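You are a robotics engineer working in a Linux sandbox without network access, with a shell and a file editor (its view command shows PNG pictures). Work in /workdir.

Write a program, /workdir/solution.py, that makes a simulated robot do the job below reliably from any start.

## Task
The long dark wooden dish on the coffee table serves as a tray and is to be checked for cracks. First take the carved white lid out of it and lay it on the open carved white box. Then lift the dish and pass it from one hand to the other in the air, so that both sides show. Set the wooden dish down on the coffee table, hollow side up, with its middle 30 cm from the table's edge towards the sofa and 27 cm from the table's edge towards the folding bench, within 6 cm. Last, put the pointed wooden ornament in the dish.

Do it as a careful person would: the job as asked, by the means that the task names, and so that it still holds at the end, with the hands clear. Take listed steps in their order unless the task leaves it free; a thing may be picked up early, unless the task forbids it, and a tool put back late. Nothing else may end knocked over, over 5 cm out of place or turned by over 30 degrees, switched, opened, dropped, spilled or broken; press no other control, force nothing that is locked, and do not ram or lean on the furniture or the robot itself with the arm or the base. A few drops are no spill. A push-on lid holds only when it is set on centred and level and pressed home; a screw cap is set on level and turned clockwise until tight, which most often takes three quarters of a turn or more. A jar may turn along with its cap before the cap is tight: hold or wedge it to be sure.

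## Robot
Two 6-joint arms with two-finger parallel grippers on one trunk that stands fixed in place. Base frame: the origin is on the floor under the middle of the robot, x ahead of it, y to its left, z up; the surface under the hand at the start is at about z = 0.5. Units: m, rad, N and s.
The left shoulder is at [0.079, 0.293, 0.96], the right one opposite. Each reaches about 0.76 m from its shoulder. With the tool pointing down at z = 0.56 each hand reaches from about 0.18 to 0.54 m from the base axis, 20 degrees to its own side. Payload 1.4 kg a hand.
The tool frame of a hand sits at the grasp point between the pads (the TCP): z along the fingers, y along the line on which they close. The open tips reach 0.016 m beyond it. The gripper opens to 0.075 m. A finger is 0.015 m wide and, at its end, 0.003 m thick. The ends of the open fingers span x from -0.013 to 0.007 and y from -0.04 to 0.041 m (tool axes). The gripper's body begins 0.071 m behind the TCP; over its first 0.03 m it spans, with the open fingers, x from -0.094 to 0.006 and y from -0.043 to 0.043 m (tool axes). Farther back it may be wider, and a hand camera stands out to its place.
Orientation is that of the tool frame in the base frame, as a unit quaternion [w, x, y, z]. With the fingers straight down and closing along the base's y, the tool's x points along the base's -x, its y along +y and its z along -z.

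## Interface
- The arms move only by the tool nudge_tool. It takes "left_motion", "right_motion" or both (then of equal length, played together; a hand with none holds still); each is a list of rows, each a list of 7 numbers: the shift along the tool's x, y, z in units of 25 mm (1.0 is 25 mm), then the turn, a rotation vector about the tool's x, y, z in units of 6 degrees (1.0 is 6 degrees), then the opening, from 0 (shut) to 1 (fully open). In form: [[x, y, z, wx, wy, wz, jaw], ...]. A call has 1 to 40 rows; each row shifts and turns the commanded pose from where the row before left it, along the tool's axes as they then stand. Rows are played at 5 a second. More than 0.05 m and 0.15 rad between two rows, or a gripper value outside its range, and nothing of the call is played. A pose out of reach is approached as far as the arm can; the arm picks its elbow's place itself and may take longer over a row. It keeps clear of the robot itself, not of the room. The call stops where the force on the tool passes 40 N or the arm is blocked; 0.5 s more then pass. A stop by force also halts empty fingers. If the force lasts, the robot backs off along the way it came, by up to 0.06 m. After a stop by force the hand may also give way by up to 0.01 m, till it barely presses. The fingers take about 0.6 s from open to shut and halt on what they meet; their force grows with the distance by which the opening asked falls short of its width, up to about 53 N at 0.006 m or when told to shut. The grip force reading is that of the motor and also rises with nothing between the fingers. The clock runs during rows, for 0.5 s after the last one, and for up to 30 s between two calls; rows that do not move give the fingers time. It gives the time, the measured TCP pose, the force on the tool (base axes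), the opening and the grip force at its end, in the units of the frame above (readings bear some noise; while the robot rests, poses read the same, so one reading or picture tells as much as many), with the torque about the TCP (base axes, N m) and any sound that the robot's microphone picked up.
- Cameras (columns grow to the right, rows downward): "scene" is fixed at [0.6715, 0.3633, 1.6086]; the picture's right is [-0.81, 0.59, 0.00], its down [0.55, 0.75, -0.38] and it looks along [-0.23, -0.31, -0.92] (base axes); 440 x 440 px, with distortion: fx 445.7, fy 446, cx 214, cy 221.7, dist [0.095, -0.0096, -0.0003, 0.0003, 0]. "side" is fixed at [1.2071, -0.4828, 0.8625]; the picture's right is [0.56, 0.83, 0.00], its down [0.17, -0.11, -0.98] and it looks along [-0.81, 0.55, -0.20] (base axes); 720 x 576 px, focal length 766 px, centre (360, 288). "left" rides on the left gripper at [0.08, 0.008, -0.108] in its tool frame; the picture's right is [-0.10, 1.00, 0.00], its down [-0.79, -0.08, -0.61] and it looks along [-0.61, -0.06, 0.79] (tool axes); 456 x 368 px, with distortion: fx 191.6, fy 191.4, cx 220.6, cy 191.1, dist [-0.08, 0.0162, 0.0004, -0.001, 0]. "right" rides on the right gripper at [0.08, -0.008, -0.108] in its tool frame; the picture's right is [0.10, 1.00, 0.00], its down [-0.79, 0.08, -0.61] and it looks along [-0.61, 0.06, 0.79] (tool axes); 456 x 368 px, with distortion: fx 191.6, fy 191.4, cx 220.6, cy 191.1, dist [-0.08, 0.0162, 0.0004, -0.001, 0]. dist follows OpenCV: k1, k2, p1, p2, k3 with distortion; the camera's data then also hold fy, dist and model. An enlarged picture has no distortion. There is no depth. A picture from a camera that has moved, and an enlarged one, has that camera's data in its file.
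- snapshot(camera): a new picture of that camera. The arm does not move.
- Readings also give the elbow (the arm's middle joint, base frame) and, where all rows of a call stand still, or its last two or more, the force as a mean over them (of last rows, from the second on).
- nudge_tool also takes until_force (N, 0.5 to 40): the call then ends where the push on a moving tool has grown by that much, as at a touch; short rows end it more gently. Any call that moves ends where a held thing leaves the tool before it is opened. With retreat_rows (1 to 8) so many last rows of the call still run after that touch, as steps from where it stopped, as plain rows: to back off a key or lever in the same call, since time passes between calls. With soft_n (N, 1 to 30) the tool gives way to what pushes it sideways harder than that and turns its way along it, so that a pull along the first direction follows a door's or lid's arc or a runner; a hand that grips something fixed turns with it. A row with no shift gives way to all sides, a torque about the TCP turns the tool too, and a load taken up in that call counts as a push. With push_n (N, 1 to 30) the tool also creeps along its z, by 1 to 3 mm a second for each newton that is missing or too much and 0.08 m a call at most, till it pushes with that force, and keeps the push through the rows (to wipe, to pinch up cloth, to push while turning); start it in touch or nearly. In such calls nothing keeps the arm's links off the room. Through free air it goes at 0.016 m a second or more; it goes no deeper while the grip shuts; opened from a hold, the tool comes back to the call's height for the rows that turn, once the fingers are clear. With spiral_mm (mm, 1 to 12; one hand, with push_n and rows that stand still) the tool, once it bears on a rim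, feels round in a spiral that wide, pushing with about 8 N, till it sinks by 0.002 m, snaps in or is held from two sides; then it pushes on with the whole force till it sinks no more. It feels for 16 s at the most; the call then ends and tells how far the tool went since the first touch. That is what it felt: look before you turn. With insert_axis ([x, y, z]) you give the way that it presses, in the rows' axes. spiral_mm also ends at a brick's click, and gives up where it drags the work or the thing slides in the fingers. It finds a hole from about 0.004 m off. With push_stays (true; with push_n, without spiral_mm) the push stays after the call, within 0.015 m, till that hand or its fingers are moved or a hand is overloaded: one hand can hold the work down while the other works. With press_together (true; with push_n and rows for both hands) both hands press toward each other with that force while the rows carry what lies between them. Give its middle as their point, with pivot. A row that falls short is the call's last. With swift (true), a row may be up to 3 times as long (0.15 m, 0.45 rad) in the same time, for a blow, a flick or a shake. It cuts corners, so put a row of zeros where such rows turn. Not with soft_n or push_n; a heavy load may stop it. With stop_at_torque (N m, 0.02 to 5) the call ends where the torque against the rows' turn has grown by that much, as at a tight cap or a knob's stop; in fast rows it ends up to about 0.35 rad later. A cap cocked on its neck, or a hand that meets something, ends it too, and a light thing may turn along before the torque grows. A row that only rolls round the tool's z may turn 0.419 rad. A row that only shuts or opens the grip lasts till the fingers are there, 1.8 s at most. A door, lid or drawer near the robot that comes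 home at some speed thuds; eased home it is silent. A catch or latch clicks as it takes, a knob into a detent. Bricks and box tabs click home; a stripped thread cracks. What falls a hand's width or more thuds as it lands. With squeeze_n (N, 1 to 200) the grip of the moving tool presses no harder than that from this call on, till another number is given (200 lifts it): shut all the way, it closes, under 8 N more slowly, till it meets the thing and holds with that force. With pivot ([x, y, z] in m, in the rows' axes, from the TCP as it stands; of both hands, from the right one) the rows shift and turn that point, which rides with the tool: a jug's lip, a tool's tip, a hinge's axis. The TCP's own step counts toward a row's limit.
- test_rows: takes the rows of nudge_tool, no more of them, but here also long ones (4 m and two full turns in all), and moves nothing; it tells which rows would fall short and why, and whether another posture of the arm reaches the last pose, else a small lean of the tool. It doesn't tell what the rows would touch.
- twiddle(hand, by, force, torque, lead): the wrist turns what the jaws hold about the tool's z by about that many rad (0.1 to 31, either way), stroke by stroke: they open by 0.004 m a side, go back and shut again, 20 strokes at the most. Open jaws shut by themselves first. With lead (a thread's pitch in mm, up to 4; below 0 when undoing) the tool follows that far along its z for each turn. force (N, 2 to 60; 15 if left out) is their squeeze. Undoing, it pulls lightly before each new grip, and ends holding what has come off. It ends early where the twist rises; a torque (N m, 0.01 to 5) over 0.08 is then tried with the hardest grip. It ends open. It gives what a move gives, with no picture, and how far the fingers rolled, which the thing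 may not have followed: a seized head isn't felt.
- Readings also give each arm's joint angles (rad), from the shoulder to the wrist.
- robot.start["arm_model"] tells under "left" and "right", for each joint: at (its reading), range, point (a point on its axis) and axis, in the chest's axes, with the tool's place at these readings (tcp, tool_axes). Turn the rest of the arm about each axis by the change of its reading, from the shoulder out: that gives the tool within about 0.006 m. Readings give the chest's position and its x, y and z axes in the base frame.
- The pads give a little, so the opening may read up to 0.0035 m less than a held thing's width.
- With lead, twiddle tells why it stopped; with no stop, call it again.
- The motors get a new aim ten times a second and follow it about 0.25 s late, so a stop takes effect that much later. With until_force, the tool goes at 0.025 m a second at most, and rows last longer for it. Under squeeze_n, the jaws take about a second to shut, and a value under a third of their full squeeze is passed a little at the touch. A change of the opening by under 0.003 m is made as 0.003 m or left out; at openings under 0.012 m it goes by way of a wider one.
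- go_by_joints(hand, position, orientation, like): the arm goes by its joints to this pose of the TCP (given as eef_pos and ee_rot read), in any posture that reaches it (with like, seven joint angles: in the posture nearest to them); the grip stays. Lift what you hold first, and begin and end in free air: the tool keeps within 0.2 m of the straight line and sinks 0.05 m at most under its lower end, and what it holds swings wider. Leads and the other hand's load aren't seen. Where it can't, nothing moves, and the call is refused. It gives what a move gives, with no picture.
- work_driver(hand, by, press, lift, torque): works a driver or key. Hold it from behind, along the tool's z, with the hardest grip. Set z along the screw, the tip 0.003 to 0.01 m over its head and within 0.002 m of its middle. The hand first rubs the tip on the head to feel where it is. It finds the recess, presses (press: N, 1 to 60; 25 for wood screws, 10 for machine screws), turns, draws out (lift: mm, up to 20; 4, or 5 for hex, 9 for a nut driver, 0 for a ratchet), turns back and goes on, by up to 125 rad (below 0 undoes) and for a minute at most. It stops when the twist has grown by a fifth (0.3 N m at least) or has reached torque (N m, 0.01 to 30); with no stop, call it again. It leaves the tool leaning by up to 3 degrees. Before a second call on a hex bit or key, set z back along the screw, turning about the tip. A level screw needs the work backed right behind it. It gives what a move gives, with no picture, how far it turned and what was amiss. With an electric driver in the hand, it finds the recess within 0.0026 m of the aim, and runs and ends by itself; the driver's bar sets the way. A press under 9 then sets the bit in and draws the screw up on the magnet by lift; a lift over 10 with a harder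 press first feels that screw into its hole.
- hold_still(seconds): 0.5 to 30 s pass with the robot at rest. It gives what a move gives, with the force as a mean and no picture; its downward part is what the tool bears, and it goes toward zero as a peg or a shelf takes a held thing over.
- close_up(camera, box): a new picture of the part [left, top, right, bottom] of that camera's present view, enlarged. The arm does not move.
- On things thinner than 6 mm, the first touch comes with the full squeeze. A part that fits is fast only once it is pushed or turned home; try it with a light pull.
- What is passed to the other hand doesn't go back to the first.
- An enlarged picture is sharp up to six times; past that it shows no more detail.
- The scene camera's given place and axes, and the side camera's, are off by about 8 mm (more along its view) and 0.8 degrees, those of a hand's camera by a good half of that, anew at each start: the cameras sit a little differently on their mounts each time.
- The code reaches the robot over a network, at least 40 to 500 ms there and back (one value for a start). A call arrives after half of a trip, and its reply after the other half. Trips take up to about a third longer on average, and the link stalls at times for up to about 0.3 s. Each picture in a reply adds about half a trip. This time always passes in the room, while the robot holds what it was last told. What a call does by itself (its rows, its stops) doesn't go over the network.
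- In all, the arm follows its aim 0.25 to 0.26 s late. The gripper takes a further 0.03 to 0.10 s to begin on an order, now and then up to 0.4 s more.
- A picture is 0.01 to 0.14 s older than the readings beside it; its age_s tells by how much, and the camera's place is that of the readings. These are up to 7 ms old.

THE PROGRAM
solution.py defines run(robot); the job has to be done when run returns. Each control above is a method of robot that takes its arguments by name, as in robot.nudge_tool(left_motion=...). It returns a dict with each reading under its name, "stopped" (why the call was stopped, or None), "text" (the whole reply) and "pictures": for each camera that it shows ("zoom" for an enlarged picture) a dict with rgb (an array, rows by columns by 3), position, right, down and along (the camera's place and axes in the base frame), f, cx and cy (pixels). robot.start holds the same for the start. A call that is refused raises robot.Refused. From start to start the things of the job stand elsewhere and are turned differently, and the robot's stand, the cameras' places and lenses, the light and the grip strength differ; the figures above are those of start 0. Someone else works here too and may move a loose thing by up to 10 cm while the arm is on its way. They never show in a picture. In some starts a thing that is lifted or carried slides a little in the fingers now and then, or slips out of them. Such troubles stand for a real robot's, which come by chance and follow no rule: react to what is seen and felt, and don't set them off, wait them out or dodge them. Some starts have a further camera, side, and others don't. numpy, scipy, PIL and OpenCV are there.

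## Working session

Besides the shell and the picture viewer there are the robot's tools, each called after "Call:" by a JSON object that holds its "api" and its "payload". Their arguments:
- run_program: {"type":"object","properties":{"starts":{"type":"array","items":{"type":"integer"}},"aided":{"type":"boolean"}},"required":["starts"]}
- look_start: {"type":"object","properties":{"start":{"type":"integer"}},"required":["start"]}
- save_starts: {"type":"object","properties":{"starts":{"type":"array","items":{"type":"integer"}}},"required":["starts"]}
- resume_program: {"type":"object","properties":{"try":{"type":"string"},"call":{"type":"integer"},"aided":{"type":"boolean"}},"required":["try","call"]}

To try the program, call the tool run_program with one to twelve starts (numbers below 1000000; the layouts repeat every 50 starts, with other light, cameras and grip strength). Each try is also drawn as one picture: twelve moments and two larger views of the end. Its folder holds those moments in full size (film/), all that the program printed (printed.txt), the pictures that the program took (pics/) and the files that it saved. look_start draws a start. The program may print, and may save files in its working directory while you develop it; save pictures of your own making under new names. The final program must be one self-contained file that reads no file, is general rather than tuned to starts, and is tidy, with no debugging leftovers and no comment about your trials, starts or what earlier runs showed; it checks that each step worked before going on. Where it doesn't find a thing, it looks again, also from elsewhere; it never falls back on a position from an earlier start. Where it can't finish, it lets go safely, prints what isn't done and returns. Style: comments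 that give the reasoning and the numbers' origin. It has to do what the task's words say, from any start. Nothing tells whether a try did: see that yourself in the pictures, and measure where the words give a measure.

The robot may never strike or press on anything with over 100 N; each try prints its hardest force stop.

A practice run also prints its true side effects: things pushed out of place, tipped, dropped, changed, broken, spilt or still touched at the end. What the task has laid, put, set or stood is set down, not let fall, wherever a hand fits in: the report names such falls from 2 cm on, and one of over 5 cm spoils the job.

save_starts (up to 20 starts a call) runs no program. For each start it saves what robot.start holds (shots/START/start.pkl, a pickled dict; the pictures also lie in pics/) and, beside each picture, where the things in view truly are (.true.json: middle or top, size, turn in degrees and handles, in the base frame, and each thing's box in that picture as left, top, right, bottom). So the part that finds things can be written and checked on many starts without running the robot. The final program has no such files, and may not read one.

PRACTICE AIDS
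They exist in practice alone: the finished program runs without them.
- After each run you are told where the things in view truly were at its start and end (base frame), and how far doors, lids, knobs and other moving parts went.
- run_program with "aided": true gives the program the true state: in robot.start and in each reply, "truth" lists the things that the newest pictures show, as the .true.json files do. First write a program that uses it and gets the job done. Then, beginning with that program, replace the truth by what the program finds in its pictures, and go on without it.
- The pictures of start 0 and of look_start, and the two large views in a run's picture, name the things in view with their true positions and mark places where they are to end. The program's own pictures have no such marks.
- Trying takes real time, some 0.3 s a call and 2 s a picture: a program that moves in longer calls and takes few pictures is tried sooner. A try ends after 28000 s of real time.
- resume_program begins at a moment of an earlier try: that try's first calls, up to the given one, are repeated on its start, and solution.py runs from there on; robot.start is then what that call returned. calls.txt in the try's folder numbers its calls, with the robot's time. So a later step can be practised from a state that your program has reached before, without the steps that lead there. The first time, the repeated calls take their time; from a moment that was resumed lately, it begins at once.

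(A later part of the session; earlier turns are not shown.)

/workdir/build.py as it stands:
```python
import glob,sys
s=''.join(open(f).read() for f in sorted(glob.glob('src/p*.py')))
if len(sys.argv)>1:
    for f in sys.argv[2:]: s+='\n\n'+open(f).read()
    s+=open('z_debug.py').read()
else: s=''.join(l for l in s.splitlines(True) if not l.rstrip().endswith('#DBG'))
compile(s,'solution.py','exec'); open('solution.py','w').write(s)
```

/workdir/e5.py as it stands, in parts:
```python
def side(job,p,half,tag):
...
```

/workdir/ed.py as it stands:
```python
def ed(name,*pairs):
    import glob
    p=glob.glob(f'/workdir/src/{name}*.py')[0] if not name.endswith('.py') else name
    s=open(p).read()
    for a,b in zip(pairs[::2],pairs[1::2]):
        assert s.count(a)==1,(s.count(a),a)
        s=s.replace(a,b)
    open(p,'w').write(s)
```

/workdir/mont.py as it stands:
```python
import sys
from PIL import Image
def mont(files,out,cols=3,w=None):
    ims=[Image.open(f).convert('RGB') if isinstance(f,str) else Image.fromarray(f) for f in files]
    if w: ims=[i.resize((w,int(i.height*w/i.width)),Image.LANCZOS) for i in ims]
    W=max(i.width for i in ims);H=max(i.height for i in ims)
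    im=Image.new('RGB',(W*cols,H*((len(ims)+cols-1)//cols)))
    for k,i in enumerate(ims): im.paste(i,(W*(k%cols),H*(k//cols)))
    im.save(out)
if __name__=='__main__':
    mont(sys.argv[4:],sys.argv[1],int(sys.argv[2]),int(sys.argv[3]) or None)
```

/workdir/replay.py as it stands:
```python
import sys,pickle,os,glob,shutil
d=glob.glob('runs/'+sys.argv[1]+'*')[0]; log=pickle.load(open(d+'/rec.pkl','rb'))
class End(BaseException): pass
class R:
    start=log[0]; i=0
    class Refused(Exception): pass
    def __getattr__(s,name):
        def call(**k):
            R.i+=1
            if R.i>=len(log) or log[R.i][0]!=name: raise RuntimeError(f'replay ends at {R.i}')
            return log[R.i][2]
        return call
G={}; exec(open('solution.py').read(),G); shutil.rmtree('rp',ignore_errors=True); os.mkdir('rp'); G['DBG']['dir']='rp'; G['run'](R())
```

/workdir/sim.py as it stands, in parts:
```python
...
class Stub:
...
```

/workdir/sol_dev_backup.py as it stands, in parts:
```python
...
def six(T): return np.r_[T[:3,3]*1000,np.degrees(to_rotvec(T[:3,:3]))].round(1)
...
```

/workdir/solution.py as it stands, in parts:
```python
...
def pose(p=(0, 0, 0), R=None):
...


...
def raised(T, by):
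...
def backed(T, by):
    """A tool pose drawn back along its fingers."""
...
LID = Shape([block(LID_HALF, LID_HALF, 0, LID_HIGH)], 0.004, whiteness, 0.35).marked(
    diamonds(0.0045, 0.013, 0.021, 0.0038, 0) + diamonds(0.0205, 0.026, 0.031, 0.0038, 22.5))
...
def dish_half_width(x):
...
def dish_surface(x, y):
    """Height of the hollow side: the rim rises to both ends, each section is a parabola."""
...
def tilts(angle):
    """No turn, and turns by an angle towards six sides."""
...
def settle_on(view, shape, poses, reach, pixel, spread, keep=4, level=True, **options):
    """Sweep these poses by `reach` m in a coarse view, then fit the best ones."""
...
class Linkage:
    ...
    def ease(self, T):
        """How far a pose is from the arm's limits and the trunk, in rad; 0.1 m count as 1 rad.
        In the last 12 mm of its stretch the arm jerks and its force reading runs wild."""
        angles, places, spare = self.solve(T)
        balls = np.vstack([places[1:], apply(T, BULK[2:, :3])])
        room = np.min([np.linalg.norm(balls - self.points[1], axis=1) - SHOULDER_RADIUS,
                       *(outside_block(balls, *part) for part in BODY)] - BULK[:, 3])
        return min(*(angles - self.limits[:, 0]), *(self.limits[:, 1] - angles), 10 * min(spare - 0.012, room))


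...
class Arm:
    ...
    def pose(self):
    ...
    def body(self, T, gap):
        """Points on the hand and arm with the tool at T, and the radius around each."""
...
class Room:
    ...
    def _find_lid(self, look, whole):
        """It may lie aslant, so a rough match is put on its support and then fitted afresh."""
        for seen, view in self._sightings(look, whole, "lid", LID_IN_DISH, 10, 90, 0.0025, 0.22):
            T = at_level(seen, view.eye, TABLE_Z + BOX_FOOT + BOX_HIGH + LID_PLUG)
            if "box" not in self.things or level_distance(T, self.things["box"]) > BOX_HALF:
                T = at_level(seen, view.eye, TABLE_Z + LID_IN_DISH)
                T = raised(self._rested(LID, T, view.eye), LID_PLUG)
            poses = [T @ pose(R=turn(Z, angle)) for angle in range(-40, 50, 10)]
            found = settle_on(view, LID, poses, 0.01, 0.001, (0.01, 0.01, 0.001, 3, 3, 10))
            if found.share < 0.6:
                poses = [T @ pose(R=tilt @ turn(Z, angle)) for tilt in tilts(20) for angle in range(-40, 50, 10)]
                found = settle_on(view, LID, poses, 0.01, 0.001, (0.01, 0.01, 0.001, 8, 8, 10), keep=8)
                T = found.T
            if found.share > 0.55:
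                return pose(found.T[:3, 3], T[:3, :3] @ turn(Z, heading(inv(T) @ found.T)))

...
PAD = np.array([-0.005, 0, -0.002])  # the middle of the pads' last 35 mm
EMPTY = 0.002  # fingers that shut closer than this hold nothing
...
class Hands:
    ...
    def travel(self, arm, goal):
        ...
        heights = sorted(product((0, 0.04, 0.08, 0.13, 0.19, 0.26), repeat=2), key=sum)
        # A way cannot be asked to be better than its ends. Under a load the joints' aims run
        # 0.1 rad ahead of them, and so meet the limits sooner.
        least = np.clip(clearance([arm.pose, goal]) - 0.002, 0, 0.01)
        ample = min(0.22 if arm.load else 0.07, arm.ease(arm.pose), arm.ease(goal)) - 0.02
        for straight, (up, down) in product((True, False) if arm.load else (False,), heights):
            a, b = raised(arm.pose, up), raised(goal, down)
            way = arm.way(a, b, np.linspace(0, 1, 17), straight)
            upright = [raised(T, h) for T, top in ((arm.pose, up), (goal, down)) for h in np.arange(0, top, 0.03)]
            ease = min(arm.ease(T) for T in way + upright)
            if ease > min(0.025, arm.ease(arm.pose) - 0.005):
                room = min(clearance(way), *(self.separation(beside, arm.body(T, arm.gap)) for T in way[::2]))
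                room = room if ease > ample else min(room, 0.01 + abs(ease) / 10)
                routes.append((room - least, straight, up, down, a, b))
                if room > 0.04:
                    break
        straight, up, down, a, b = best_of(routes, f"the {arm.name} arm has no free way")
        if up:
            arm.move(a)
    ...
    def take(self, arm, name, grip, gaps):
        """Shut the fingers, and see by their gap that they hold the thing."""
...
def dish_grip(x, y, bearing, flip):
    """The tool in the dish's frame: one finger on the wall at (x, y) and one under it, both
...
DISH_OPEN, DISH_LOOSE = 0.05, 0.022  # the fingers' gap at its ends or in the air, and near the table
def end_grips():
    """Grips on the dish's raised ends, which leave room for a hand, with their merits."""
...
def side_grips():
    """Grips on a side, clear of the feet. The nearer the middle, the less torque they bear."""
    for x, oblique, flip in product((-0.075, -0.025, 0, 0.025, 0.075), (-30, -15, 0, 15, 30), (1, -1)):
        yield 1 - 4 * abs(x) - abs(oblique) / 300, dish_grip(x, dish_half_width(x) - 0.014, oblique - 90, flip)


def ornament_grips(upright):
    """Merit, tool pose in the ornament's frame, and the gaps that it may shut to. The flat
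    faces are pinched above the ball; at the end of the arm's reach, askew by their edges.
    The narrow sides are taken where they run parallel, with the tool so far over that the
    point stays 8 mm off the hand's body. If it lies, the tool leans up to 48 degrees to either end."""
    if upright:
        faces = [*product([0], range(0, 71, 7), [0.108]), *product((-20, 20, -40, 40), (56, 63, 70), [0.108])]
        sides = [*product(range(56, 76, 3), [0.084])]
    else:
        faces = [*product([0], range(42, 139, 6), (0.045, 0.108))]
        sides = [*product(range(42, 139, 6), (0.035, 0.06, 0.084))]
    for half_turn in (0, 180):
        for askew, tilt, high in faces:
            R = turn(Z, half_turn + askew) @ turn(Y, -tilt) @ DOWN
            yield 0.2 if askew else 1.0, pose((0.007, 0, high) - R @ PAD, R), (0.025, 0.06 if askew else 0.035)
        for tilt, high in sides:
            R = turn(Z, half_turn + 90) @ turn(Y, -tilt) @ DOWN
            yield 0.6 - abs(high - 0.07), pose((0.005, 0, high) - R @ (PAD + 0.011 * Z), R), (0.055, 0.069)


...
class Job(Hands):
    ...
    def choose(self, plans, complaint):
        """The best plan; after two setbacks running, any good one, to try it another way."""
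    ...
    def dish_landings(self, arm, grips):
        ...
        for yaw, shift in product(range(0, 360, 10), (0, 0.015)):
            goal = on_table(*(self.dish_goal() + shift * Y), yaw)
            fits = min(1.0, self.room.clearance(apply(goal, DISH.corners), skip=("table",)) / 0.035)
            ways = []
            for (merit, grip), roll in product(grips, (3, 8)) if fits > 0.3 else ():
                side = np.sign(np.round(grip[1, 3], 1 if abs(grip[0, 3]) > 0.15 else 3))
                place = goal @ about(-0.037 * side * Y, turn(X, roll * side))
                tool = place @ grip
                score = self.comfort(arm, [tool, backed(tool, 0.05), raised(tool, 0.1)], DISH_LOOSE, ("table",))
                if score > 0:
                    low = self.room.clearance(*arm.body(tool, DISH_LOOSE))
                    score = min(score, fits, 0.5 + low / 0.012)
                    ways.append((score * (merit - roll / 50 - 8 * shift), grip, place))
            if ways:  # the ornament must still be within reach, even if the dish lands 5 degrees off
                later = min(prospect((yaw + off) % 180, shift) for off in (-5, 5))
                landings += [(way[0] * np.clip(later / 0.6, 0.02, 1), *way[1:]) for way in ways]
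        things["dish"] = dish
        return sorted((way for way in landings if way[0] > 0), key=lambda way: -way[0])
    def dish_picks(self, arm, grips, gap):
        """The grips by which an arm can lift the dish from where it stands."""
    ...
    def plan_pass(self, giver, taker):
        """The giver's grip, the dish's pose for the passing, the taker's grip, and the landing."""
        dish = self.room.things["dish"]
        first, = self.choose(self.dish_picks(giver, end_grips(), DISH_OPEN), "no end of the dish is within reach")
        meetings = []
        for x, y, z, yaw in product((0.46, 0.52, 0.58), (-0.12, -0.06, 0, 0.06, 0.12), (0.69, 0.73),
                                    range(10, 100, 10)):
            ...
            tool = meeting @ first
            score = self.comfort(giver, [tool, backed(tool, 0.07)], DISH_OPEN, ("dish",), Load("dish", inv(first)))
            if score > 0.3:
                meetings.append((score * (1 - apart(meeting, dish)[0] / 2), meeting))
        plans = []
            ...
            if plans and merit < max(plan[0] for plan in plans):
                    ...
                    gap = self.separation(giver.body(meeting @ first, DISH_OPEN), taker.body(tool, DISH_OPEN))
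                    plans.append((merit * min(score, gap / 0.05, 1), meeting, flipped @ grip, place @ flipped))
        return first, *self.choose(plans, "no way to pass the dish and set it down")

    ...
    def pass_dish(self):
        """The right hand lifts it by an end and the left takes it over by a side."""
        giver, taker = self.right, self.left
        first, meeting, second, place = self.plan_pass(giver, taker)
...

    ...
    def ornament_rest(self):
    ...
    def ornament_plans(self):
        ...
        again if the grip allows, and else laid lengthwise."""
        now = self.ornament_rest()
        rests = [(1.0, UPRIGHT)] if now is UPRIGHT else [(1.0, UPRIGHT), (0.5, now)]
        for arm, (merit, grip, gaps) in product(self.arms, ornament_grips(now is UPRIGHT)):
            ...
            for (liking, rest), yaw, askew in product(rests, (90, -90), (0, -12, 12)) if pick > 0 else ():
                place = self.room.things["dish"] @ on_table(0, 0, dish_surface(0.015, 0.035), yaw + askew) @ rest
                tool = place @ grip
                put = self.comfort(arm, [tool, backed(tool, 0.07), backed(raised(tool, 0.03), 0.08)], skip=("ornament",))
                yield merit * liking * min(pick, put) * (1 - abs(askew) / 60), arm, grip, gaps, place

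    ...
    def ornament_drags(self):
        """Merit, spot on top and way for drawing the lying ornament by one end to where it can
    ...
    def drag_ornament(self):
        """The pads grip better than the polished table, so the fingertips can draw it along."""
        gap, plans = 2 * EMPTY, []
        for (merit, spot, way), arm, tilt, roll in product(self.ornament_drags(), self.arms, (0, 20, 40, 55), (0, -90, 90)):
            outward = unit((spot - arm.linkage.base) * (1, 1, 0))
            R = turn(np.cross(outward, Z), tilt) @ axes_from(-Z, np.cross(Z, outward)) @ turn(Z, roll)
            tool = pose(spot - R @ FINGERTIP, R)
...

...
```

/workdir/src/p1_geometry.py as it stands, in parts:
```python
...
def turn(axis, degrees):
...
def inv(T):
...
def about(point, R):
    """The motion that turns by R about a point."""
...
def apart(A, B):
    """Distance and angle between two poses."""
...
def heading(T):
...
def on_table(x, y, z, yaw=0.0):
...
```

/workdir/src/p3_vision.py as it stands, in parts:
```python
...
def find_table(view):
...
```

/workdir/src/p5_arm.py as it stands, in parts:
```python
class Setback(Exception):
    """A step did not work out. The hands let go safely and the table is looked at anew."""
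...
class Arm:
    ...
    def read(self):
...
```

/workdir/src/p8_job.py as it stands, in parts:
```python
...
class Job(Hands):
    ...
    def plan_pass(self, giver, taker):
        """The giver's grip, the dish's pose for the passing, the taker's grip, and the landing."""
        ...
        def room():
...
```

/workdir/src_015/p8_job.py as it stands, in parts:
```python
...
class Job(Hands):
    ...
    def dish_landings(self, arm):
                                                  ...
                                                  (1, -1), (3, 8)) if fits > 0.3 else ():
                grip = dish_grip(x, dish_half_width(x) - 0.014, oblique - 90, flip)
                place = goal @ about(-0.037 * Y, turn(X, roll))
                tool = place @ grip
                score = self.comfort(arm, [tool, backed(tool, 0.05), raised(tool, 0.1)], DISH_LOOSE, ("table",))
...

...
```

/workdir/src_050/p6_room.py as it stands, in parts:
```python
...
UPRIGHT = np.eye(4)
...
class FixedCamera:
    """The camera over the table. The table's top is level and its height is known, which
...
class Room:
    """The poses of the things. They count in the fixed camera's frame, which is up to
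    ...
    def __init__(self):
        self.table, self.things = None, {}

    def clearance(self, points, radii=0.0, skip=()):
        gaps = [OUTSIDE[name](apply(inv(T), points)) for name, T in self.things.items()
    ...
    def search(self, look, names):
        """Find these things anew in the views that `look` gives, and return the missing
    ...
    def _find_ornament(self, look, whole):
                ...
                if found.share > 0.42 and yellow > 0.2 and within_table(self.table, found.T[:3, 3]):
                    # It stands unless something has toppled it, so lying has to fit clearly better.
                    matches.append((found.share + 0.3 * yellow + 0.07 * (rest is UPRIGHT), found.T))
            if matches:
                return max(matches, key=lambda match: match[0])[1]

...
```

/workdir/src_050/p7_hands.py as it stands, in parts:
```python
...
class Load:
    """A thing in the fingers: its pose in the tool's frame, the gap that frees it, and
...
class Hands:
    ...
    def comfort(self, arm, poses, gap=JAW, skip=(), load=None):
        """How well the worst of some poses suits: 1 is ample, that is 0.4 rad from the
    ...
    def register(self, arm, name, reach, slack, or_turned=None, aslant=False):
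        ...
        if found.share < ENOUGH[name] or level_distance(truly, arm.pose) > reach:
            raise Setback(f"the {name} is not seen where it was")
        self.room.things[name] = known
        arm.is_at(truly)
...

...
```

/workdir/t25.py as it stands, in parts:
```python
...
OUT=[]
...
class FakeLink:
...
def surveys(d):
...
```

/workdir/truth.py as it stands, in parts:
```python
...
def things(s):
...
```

```bash
cd /workdir && cat > t58.py <<'E'
exec(open('t55.py').read().split('def one')[0])
for d in ('runs/050_start325','runs/050_start333'):
  for d in glob.glob(d):
    txt=open(d+'/dbg.txt').read(); m=re.search(r'room ([^\n]*)\n\[\d+\] STEP pass_dish',txt); th={}
    for n,p,yaw in re.findall(r'(\w+) \[([^]]*)\] (-?\d+)',m.group(1)): th[n]=on_table(*(np.array(p.split(),float)/1000),float(yaw))
    j=Job(Stub(0)); j.room.things=th; sim.say=lambda *a:None
    tb=np.array(re.search(r'table \[([^]]*)\]',txt).group(1).split(),float); j.room.table=on_table(*tb[:3]/1000,tb[5])
    first,meeting,grip,place=j.plan_pass(j.right,j.left); del th['dish']; arm=j.left; arm.load=Load('dish',inv(grip)); sense=np.sign(grip[1,3])
    print(d,six(grip),heading(place),re.findall(r'show.*',txt)); R=[]
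    for x,y,z,yaw in product((-.1,-.05,0,.05,.1),(-.25,-.15,-.05,.05),(.2,.24,.28,.34),range(-60,61,20)):
        level=on_table(*(place[:3,3]+(x,y,z)),heading(place)+yaw)
        tools=[level@about(grip[:3,3],turn(X,sense*a))@grip for a in np.linspace(0,110,5)]
        c=j.comfort(arm,tools,.008)
        if c>0: R.append((round(min(c,min(j.clearance(arm,T,.008,load=arm.load) for T in tools)/.07),2),x,y,z,yaw))
    print(sorted(R)[::-1][:10])
E
python t58.py
```

```text
runs/050_start325 [  -5.    46.1   28.5   -0.   144.4 -107.5] 40.0 ['show [443.6 321.6 705.1  -0.    0.   70. ] 95']
[(np.float64(0.78), -0.05, 0.05, 0.2, -20), (np.float64(0.65), -0.05, 0.05, 0.24, -20), (np.float64(0.63), -0.05, 0.05, 0.2, 0), (np.float64(0.61), -0.05, -0.05, 0.24, -20), (np.float64(0.61), -0.05, -0.05, 0.2, -20), (np.float64(0.55), -0.1, 0.05, 0.28, 0), (np.float64(0.55), -0.1, 0.05, 0.24, 0), (np.float64(0.55), -0.1, 0.05, 0.2, 0), (np.float64(0.55), -0.1, -0.05, 0.24, 0), (np.float64(0.55), -0.1, -0.05, 0.2, 0)]
runs/050_start333 [  -5.    46.1   28.5   -0.   144.4 -107.5] 40.0 ['show [464.6 278.9 705.1   0.   -0.   60. ] 75']
[(np.float64(0.69), -0.1, 0.05, 0.2, 20), (np.float64(0.68), -0.1, -0.05, 0.2, 0), (np.float64(0.67), -0.05, -0.05, 0.2, -20), (np.float64(0.66), -0.1, 0.05, 0.24, 0), (np.float64(0.66), -0.1, 0.05, 0.2, 0), (np.float64(0.65), -0.05, -0.05, 0.24, -20), (np.float64(0.64), -0.1, 0.05, 0.28, 0), (np.float64(0.6), -0.1, -0.05, 0.24, 0), (np.float64(0.56), -0.05, 0.05, 0.2, 0), (np.float64(0.49), -0.05, -0.15, 0.2, -40)]
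```

```bash
cd /workdir && python - <<'E'
from ed import ed
ed('p8','''        for x, y, z, yaw, angle in product((-0.05, 0), (-0.15, -0.05, 0.05), (0.2, 0.24, 0.28),
                                           range(-40, 41, 20), (110, 95, 75)):
''','''        for x, y, z, yaw, angle in product((-0.1, -0.05, 0), (-0.15, -0.05, 0.05), (0.2, 0.24, 0.28),
                                           range(-40, 41, 20), (110, 95, 75)):
''')
E
python build.py dev; L=$(grep -l -E "\] show.* (95|75)$" runs/050_*/dbg.txt | sed 's#runs/##; s#/dbg.txt##'); for r in $L; do python replay.py $r >/dev/null; echo $r; grep -B1 "\] show" runs/$r/dbg.txt rp/dbg.txt -h | sed -E 's/ +/ /g' | tr '\n' ' '; echo; diff <(sed '/\] show/,$d' runs/$r/dbg.txt) <(sed '/\] show/,$d' rp/dbg.txt) | wc -l; done
```

```text
050_start317
[66] plan score 0.34 [66] show [406.3 284.9 705.1 -0. -0. 40. ] 95 -- [66] plan score 0.34 [66] show [406.3 284.9 705.1 -0. -0. 40. ] 95 
0
050_start325
[67] plan score 0.3 [67] show [443.6 321.6 705.1 -0. 0. 70. ] 95 -- [67] plan score 0.35 [67] show [393.6 221.6 705.1 -0. 0. 50. ] 95 
4
050_start333
[69] plan score 0.18 [69] show [464.6 278.9 705.1 0. -0. 60. ] 75 -- [69] plan score 0.36 [69] show [414.6 278.9 705.1 0. -0. 60. ] 95 
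4
```

```bash
cd /workdir && python - <<'E'
from ed import ed
ed('p4','''        return min(*(angles - self.limits[:, 0]), *(self.limits[:, 1] - angles), 10 * min(spare - 0.012, room))
''','''        low, high = self.limits.T
        return min(*(angles - low), *(high - angles), 10 * min(spare - 0.012, room))
''')
ed('p6','''            poses = [T @ pose(R=turn(Z, angle)) for angle in range(-40, 50, 10)]
            found = settle_on(view, LID, poses, 0.01, 0.001, (0.01, 0.01, 0.001, 3, 3, 10))
            if found.share < 0.6:
                poses = [T @ pose(R=tilt @ turn(Z, angle)) for tilt in tilts(20) for angle in range(-40, 50, 10)]
''','''            spins = [turn(Z, angle) for angle in range(-40, 50, 10)]
            poses = [T @ pose(R=spin) for spin in spins]
            found = settle_on(view, LID, poses, 0.01, 0.001, (0.01, 0.01, 0.001, 3, 3, 10))
            if found.share < 0.6:
                poses = [T @ pose(R=tilt @ spin) for tilt in tilts(20) for spin in spins]
''')
ed('p7','''            upright = [raised(T, h) for T, top in ((arm.pose, up), (goal, down)) for h in np.arange(0, top, 0.03)]
            ease = min(arm.ease(T) for T in way + upright)
''','''            lifts = [raised(T, height) for T, top in ((arm.pose, up), (goal, down))
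                     for height in np.arange(0, top, 0.03)]
            ease = min(arm.ease(T) for T in way + lifts)
''')
ed('p8','''        yield 1 - 4 * abs(x) - abs(oblique) / 300, dish_grip(x, dish_half_width(x) - 0.014, oblique - 90, flip)
''','''        grip = dish_grip(x, dish_half_width(x) - 0.014, oblique - 90, flip)
        yield 1 - 4 * abs(x) - abs(oblique) / 300, grip
''','''            yield 0.2 if askew else 1.0, pose((0.007, 0, high) - R @ PAD, R), (0.025, 0.06 if askew else 0.035)
''','''            merit, widest = (0.2, 0.06) if askew else (1.0, 0.035)
            yield merit, pose((0.007, 0, high) - R @ PAD, R), (0.025, widest)
''','''                score = self.comfort(arm, [tool, backed(tool, 0.05), raised(tool, 0.1)], DISH_LOOSE, ("table",))
''','''                poses = [tool, backed(tool, 0.05), raised(tool, 0.1)]
                score = self.comfort(arm, poses, DISH_LOOSE, ("table",))
''','''        first, = self.choose(self.dish_picks(giver, end_grips(), DISH_OPEN), "no end of the dish is within reach")
        meetings = []
''','''        first, = self.choose(self.dish_picks(giver, end_grips(), DISH_OPEN), "the dish is out of reach")
        load, meetings = Load("dish", inv(first)), []
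''','''DISH_OPEN, ("dish",), Load("dish", inv(first)))
''','''DISH_OPEN, ("dish",), load)
''','''                    plans.append((merit * min(score, gap / 0.05, 1), meeting, flipped @ grip, place @ flipped))
''','''                    score = merit * min(score, gap / 0.05, 1)
                    plans.append((score, meeting, flipped @ grip, place @ flipped))
''','''        now = self.ornament_rest()
''','''        now, middle = self.ornament_rest(), raised(self.room.things["dish"], dish_surface(0.015, 0.035))
''','''                place = self.room.things["dish"] @ on_table(0, 0, dish_surface(0.015, 0.035), yaw + askew) @ rest
                tool = place @ grip
                put = self.comfort(arm, [tool, backed(tool, 0.07), backed(raised(tool, 0.03), 0.08)], skip=("ornament",))
''','''                place = middle @ pose(R=turn(Z, yaw + askew)) @ rest
                tool = place @ grip
                way = [tool, backed(tool, 0.07), backed(raised(tool, 0.03), 0.08)]
                put = self.comfort(arm, way, skip=("ornament",))
''','''        gap, plans = 2 * EMPTY, []
        for (merit, spot, way), arm, tilt, roll in product(self.ornament_drags(), self.arms, (0, 20, 40, 55), (0, -90, 90)):
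''','''        gap, plans = 2 * EMPTY, []
        for (merit, spot, way), arm, tilt, roll in product(self.ornament_drags(), self.arms,
                                                           (0, 20, 40, 55), (0, -90, 90)):
''','''        """The right hand lifts it by an end and the left takes it over by a side."""
''','''        """Its place is on the robot's left and it must not go back to the first hand, so the
        right hand lifts it, by an end, and the left takes it over by a side."""
''','''"""The giver's grip, the dish's pose for the passing, the taker's grip, and the landing."""
''','''"""The giver's grip, the dish's pose for the passing, the taker's grip, and the landing.
        The hands meet in front of the trunk, 0.19 m or more over the table: above the candle."""
''')
E
python build.py; awk 'length>110 {print FNR": "length": "$0}' solution.py; python - <<'E'
import ast,re,builtins,collections
s=open('/workdir/solution.py').read(); t=ast.parse(s)
words=collections.Counter(re.findall(r'[A-Za-z_]\w*',re.sub(r'""".*?"""|#[^\n]*','',s,flags=re.S)))
defs=[n.name for n in ast.walk(t) if isinstance(n,(ast.FunctionDef,ast.ClassDef))]+[n.id for n in ast.walk(t) if isinstance(n,ast.Name) and isinstance(n.ctx,ast.Store)]+[a.asname or a.name for n in ast.walk(t) if isinstance(n,(ast.Import,ast.ImportFrom)) for a in n.names]+[n.attr for n in ast.walk(t) if isinstance(n,ast.Attribute) and isinstance(n.ctx,ast.Store)]
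print('used once:',sorted({d for d in defs if words[d]<2}))
args={a.arg for n in ast.walk(t) if isinstance(n,ast.arguments) for a in n.args+n.kwonlyargs+[x for x in (n.vararg,n.kwarg) if x]}|{h.name for h in ast.walk(t) if isinstance(h,ast.ExceptHandler)}
print('undefined:',{n.id for n in ast.walk(t) if isinstance(n,ast.Name) and isinstance(n.ctx,ast.Load)}-set(defs)-args-set(dir(builtins)))
for f in ast.walk(t):
    if isinstance(f,ast.FunctionDef):
        st={n.id for n in ast.walk(f) if isinstance(n,ast.Name) and isinstance(n.ctx,ast.Store)}|{a.arg for a in f.args.args}; ld={n.id for n in ast.walk(f) if isinstance(n,ast.Name) and isinstance(n.ctx,ast.Load)}
        if st-ld-{'_','self'}: print(f.name,st-ld-{'_','self'})
E
grep -n -i -E "say\(|show\(|side_view|DBG|trial|earlier run|start [0-9]|open\(|pickle" solution.py
```

```text
used once: ['_find_box', '_find_candle', '_find_dish', '_find_lid', '_find_ornament', 'run']
undefined: set()
_find_candle {'look'}
```

```bash
cd /workdir && python - <<'E'
from ed import ed
ed('p6','''# How far points, given in a thing's frame, are from it.
''','''# How far points, given in a thing's frame, are from it. The box counts together with its
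# lid and with the coasters' stand, which is 106 mm wide and reaches 18 mm up its walls.
''','''        """Where a level thing shows, with the enlarged view that it shows in. Its last
        place is tried first, then the likely ones in the whole view."""
''','''        """Where a level thing shows, with the enlarged view that it shows in. Its last place
        is tried first, then the likely ones in the whole view. A thing in plain sight has 0.75
        to 0.9 of its outline on edges; `enough` is less, for gleams and for what covers it."""
''')
ed('p8','''                self.take(arm, "lid", grip, (0.063, 0.0705))
''','''                self.take(arm, "lid", grip, (0.063, 0.0705))  # 68 mm wide, less the pads' give
''','''    point stays 8 mm off the hand's body. If it lies, the tool leans up to 48 degrees to either end."""
''','''    point stays 8 mm off the hand's body. If it lies, the tool leans up to 48 degrees to either end.
    It is 30 mm thick, and 61 to 65 mm wide where its sides are taken."""
''','''        whatever slipped or was moved. Three steps do the job if nothing goes amiss."""
''','''        whatever slipped or was moved. Three steps do the job if nothing goes amiss; 16 rounds
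        leave each of them four more goes. Returns what is not done."""
''')
E
python build.py; sed -n '/^def ornament_grips/,/^class Job/p;/def travel/,/def parking/p;/def work/,$p' solution.py
```

```text
    def travel(self, arm, goal):
        """Go up, across and down, no higher than it takes to pass 40 mm from everything.
        A load is carried slowly and, if the joints allow, without tilting on the way."""
        def clearance(poses):
            return min(self.clearance(arm, T, arm.gap, load=arm.load) for T in poses)

        other, routes = self.right if arm is self.left else self.left, []
        beside = other.body(other.pose, other.gap)
        heights = sorted(product((0, 0.04, 0.08, 0.13, 0.19, 0.26), repeat=2), key=sum)
        # A way cannot be asked to be better than its ends. Under a load the joints' aims run
        # 0.1 rad ahead of them, and so meet the limits sooner.
        least = np.clip(clearance([arm.pose, goal]) - 0.002, 0, 0.01)
        ample = min(0.22 if arm.load else 0.07, arm.ease(arm.pose), arm.ease(goal)) - 0.02
        for straight, (up, down) in product((True, False) if arm.load else (False,), heights):
            a, b = raised(arm.pose, up), raised(goal, down)
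            way = arm.way(a, b, np.linspace(0, 1, 17), straight)
            lifts = [raised(T, height) for T, top in ((arm.pose, up), (goal, down))
                     for height in np.arange(0, top, 0.03)]
            ease = min(arm.ease(T) for T in way + lifts)
            if ease > min(0.025, arm.ease(arm.pose) - 0.005):
                room = min(clearance(way), *(self.separation(beside, arm.body(T, arm.gap)) for T in way[::2]))
                room = room if ease > ample else min(room, 0.01 + abs(ease) / 10)
                routes.append((room - least, straight, up, down, a, b))
                if room > 0.04:
                    break
        straight, up, down, a, b = best_of(routes, f"the {arm.name} arm has no free way")
        if up:
            arm.move(a)
        arm.move(b, STEADY if arm.load else BRISK, straight)
        if down:
            arm.move(goal)

    def parking(self, arm):
def ornament_grips(upright):
    """Merit, tool pose in the ornament's frame, and the gaps that it may shut to. The flat
    faces are pinched above the ball; at the end of the arm's reach, askew by their edges.
    The narrow sides are taken where they run parallel, with the tool so far over that the
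    point stays 8 mm off the hand's body. If it lies, the tool leans up to 48 degrees to either end.
    It is 30 mm thick, and 61 to 65 mm wide where its sides are taken."""
    if upright:
        faces = [*product([0], range(0, 71, 7), [0.108]), *product((-20, 20, -40, 40), (56, 63, 70), [0.108])]
        sides = [*product(range(56, 76, 3), [0.084])]
    else:
        faces = [*product([0], range(42, 139, 6), (0.045, 0.108))]
        sides = [*product(range(42, 139, 6), (0.035, 0.06, 0.084))]
    for half_turn in (0, 180):
        for askew, tilt, high in faces:
            R = turn(Z, half_turn + askew) @ turn(Y, -tilt) @ DOWN
            merit, widest = (0.2, 0.06) if askew else (1.0, 0.035)
            yield merit, pose((0.007, 0, high) - R @ PAD, R), (0.025, widest)
        for tilt, high in sides:
            R = turn(Z, half_turn + 90) @ turn(Y, -tilt) @ DOWN
            yield 0.6 - abs(high - 0.07), pose((0.005, 0, high) - R @ (PAD + 0.011 * Z), R), (0.055, 0.069)


def look_out(grasp):
    """Where the hand first looks at the ornament. Till then its height is known only to
    15 mm, and the camera of a tilted hand hangs low over the dish."""
    return raised(backed(grasp, 0.11), 0.025)


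class Job(Hands):
    def work(self):
        """Look, do the first open step, look again. That checks each step, and it makes good
        whatever slipped or was moved. Three steps do the job if nothing goes amiss; 16 rounds
        leave each of them four more goes. Returns what is not done."""
        lacking = ["nothing could be done"]
        for rounds_left in reversed(range(16)):
            try:
                if self.failures:
                    self.free_hands()
                self.survey()
                steps = self.open_steps()
                lacking = [lack for _, lack in steps]
                if not steps or not rounds_left:
                    break
                steps[0][0]()
                self.failures = 0
            except (Setback, ValueError, cv2.error) as setback:  # the latter: a fit that ran wild
                print("Setback:", setback)
                self.failures += 1
        self.let_go()
        return lacking + ["the dish has not been turned to show its underside"] * (not self.shown)


def run(robot):
    lacking = Job(robot).work()
    print("Not done: " + "; ".join(lacking) if lacking else "Done.")
```

```bash
cd /workdir && python - <<'E'
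from ed import ed
ed('p8','''    point stays 8 mm off the hand's body. If it lies, the tool leans up to 48 degrees to either end.
    It is 30 mm thick, and 61 to 65 mm wide where its sides are taken."""
''','''    point stays 8 mm off the hand's body. If it lies, the tool leans up to 48 degrees to either end.
    It is 30 mm thick and about 62 mm wide."""
''')
E
cat > t59.py <<'E'
exec(open('t25.py').read().split('def one')[0])
def one(d):
    S=surveys(d); cam=FixedCamera(FakeLink(S[0][:1])); room=Room(); room.table=cam.find_table(); res=[]
    for s in S:
        cam.link=FakeLink(s); OUT.clear(); room.search(cam.look,['dish','lid','candle','ornament'])
        T=room.things.pop('ornament',np.eye(4)); res.append(f"{six(T).round()} "+' '.join(o.split(']')[1] for o in OUT if o.startswith('  ornament')))
    return d[5:]+'\n  '+'\n  '.join(res)
if __name__=='__main__':
    from multiprocessing import Pool
    cv2.setNumThreads(1)
    with Pool(2) as p: print('\n'.join(p.map(one,sorted(sum((glob.glob(a) for a in sys.argv[1:]),[])))))
E
python t59.py 'runs/04[567]_*' | sed -E 's/ +/ /g'
```

```text
045_start216
 [ 572. 170. 515. 9. -124. -123.] 0.53 0.97 0.93 0.97 0.5 0.7 0.45 0.0
 [480. 168. 513. 20. 116. 117.] 0.56 0.98 0.9 0.98 0.9 0.98 0.52 0.46 0.46 0.59
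 [379. 302. 555. 57. 93. 87.] 0.52 0.91 0.86 0.97 0.55 0.93 0.46 0.93 0.45 0.92
046_start201
 [588. 140. 519. -54. -74. -62.] 0.37 0.16 0.78 0.65 0.64 0.64
 [598. 159. 522. -51. -77. -57.] 0.34 0.01 0.75 0.65 0.63 0.65
 [597. 160. 522. -52. -77. -57.] 0.36 0.19 0.75 0.65 0.63 0.64
 [598. 160. 522. -51. -77. -57.] 0.35 0.2 0.75 0.65 0.65 0.64
 [462. 322. 527. -4. 2. 139.] 0.82 0.93
047_start202
 [425. 190. 499. 0. -1. 68.] 0.5 0.84 0.44 0.77 0.51 0.93 0.5 0.64 0.48 0.64
 [441. 202. 500. -1. -0. -16.] 0.84 0.95 0.43 0.49 0.83 0.92 0.89 0.97
```

```bash
cd /workdir && python - <<'E'
from ed import ed
ed('p6','''        self.table, self.things = None, {}
''','''        self.table, self.things = None, {}
        self.refuted = []  # poses in which a hand's camera did not find a thing
''','''                    # It stands unless something has toppled it, so lying has to fit clearly better.
                    matches.append((found.share + 0.3 * yellow + 0.07 * (rest is UPRIGHT), found.T))
''','''                    # From one side, standing and lying can look alike. It stands, unless lying
                    # fits clearly better or a hand has already looked in vain.
                    in_vain = sum(np.all(np.less(apart(found.T, T), (0.015, 20))) for T in self.refuted)
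                    liking = 0.3 * yellow + 0.07 * (rest is UPRIGHT) - 0.07 * in_vain
                    matches.append((found.share + liking, found.T))
''')
ed('p7','''            raise Setback(f"the {name} is not seen where it was")
''','''            self.room.refuted += guesses
            raise Setback(f"the {name} is not seen where it was")
''')
E
echo "SIDE=False; RESUME=('038_start202',True,lambda j:go(j,12))" | cat xlib.py - > x1.py; python build.py dev x1.py
```

```text
(no output)
```

Call:
{"api": "resume_program", "payload": {"try": "042_start202", "call": 131}}

```text
start 202: the program ran to its end; ended at 822 s after 203 calls; force stops 0; side effects: burl ornament was dropped, not set down; wooden ornament was let fall 11 cm into its place; picture: runs/051_start202/film.png
truly, at the start (base frame, m): carved lid middle [0.495, -0.125, 0.535], turned -90.0 degrees; carved box middle [0.395, 0.101, 0.541], turned -79.0 degrees; wooden dish middle [0.495, -0.125, 0.546], turned -120.0 degrees; coffee table top [0.42, 0.38, 0.5], turned -90.0 degrees; wooden ornament middle [0.565, 0.184, 0.571], turned -172.0 degrees; glass lid middle [0.364, -0.03, 0.628], turned -90.0 degrees; jar candle middle [0.364, -0.03, 0.562], turned 148.0 degrees; glass coaster middle [0.397, 0.101, 0.526], turned -80.0 degrees; glass coaster middle [0.397, 0.102, 0.521], turned -81.0 degrees; glass coaster middle [0.397, 0.101, 0.516], turned -80.0 degrees; glass coaster middle [0.397, 0.102, 0.511], turned -82.0 degrees; coaster stand middle [0.397, 0.102, 0.523], turned -81.0 degrees
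truly, at the end (base frame, m): carved lid middle [0.392, 0.092, 0.556], turned -81.0 degrees; carved box middle [0.391, 0.091, 0.541], turned -81.0 degrees; wooden dish middle [0.411, 0.376, 0.546], turned -151.0 degrees; coffee table top [0.42, 0.38, 0.5], turned -90.0 degrees; wooden ornament middle [0.429, 0.179, 0.54], turned 122.0 degrees
Setback: the ornament is not seen where it was
Setback: the ornament is not seen where it was
Setback: the left hand missed the ornament
Setback: the left hand missed the ornament
Setback: the ornament is not seen where it was
Setback: the ornament is not seen where it was
Setback: the ornament is not seen where it was
Setback: the ornament is not seen where it was
Setback: the ornament is not seen where it was
Setback: the ornament is not seen where it was
```

```bash
cd /workdir && sed -E 's/ +/ /g; s/\[ /[/g' runs/051_start202/dbg.txt | grep -E "room|SETBACK|sees|gap|drag|ornament plan" | sed -E 's/room.*\| ornament/room orn/' | cut -c1-110 | head -64; python mont.py v/m.png 4 300 $(ls runs/051_start202/d*_ornament.jpg | head -6) $(ls runs/051_start202/d*_findornament.jpg | sed -n '1p;$p')
```

```text
[10] room orn [443. 179. 500.] 105 | 
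[10] ornament plan left tilt 0 (0.025, 0.035)
[13] left sees ornament [-5.2 -0. -6.8] [5.4 -31.7 0.6] 0.59
[13] left sees ornament [-6.2 -0.1 -3.1] [4.7 -30.8 5.9] 0.52
[15] left sees ornament [-2.1 0.6 -3. ] [10. 3.3 -3. ] 0.49
[15] SETBACK the ornament is not seen where it was 
[21] room orn [481. 156. 517.] 63 lean 91 | 
[21] drag left [387.4 209.8 548.6 24.1 178.4 0. ] [0.0719 0.0961 0. ]
[24] left sees ornament [0.9 0.7 1.4] [3.4 -10.1 3.2] 0.58
[43] room orn [459. 201. 500.] 178 | 
[43] ornament plan left tilt 0 (0.025, 0.035)
[46] left sees ornament [-2.9 2.7 -7. ] [-53.8 -36.8 -19.2] 0.58
[46] left sees ornament [2. 4.9 6.6] [-26.3 -13.7 18.6] 0.58
[46] SETBACK the ornament is not seen where it was 
[52] room orn [406. 192. 500.] -156 | 
[52] ornament plan left tilt 0 (0.025, 0.035)
[55] left sees ornament [-1.6 -0.5 -3.8] [1.3 -13.7 8.4] 0.59
[55] left sees ornament [-1.3 4.4 5.6] [-25.3 -23.4 -13.4] 0.53
[57] left sees ornament [0.4 -0.8 -1. ] [0.1 -3.4 10.5] 0.53
[65] gap 0.0 45.8
[66] SETBACK the left hand missed the ornament 
[73] room orn [405. 192. 500.] -156 | 
[73] ornament plan left tilt 14 (0.025, 0.035)
[76] left sees ornament [-0. 0.7 2.7] [-28.4 -22.3 -10. ] 0.57
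[76] left sees ornament [0.5 2.9 4.5] [-18.6 -18.5 -27.1] 0.51
[78] left sees ornament [1.9 -0.6 -1.8] [3.2 -3.1 9.7] 0.50
[82] gap 0.0 42.9
[83] SETBACK the left hand missed the ornament 
[90] room orn [495. 184. 515.] 92 lean 90 | 
[90] drag left [475.8 191. 546.9 109.6 -142.8 -0. ] [-0.024 0.1176 0. ]
[93] left sees ornament [5.9 0.7 0.7] [10.2 -12.6 -4.3] 0.63
[111] room orn [495. 184. 515.] 92 lean 90 | MISSING ornament
[113] left sees table [0.8 -1. -1.8] [5. -16.6 -5.8] 0.86
[115] room orn [466. 251. 538.] 125 lean 93 | 
[116] ornament plan left tilt 96 (0.025, 0.035)
[119] left sees ornament [0.9 2. -0.7] [-14.7 -9. 12.2] 0.31
[119] left sees ornament [-1.5 2. 0.4] [-23.8 -12.5 -1.1] 0.30
[119] SETBACK the ornament is not seen where it was 
[127] room orn [466. 251. 538.] 125 lean 93 | MISSING ornament
[129] left sees table [0.6 -0.8 -1.3] [7.2 -15. -8.7] 0.79
[131] room orn [478. 232. 515.] 137 lean 89 | 
[132] ornament plan left tilt 90 (0.055, 0.069)
[135] left sees ornament [-1.6 -2. -4.2] [-17.3 -24.5 15.2] 0.49
[135] left sees ornament [-2. -0.3 -1.5] [-18.4 -22.9 12.5] 0.37
[135] SETBACK the ornament is not seen where it was 
[144] room orn [478. 232. 515.] 137 lean 89 | MISSING ornament
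[146] left sees table [0.6 -0.7 -1.3] [6.7 -15.3 -8.5] 0.83
[148] room orn [478. 232. 514.] 137 lean 89 | 
[149] ornament plan left tilt 90 (0.055, 0.069)
[152] left sees ornament [-2.9 0.6 -5.2] [-16.7 -26.8 9.9] 0.47
[152] left sees ornament [-2.9 1.9 -2.2] [-32.2 -34.2 -6.5] 0.37
[152] SETBACK the ornament is not seen where it was 
[161] room orn [478. 232. 514.] 137 lean 89 | MISSING ornament
[163] left sees table [0.5 -0.8 -1.3] [7.6 -15.7 -8. ] 0.83
[165] room orn [465. 248. 539.] 125 lean 92 | 
[166] ornament plan left tilt 96 (0.025, 0.035)
[169] left sees ornament [-2. 1. -0.3] [-4.8 -2.7 20.1] 0.32
[169] left sees ornament [-0.8 1.8 0.8] [-21.4 -8.7 0.9] 0.30
[169] SETBACK the ornament is not seen where it was 
[177] room orn [465. 248. 539.] 125 lean 92 | MISSING ornament
[179] left sees table [0.6 -0.7 -1.4] [6.9 -15.1 -7.4] 0.84
[181] room orn [464. 249. 540.] 120 lean 94 | 
[182] ornament plan left tilt 96 (0.025, 0.035)
[185] left sees ornament [0.2 0.5 -3.2] [-4.9 -4.3 15.1] 0.31
```

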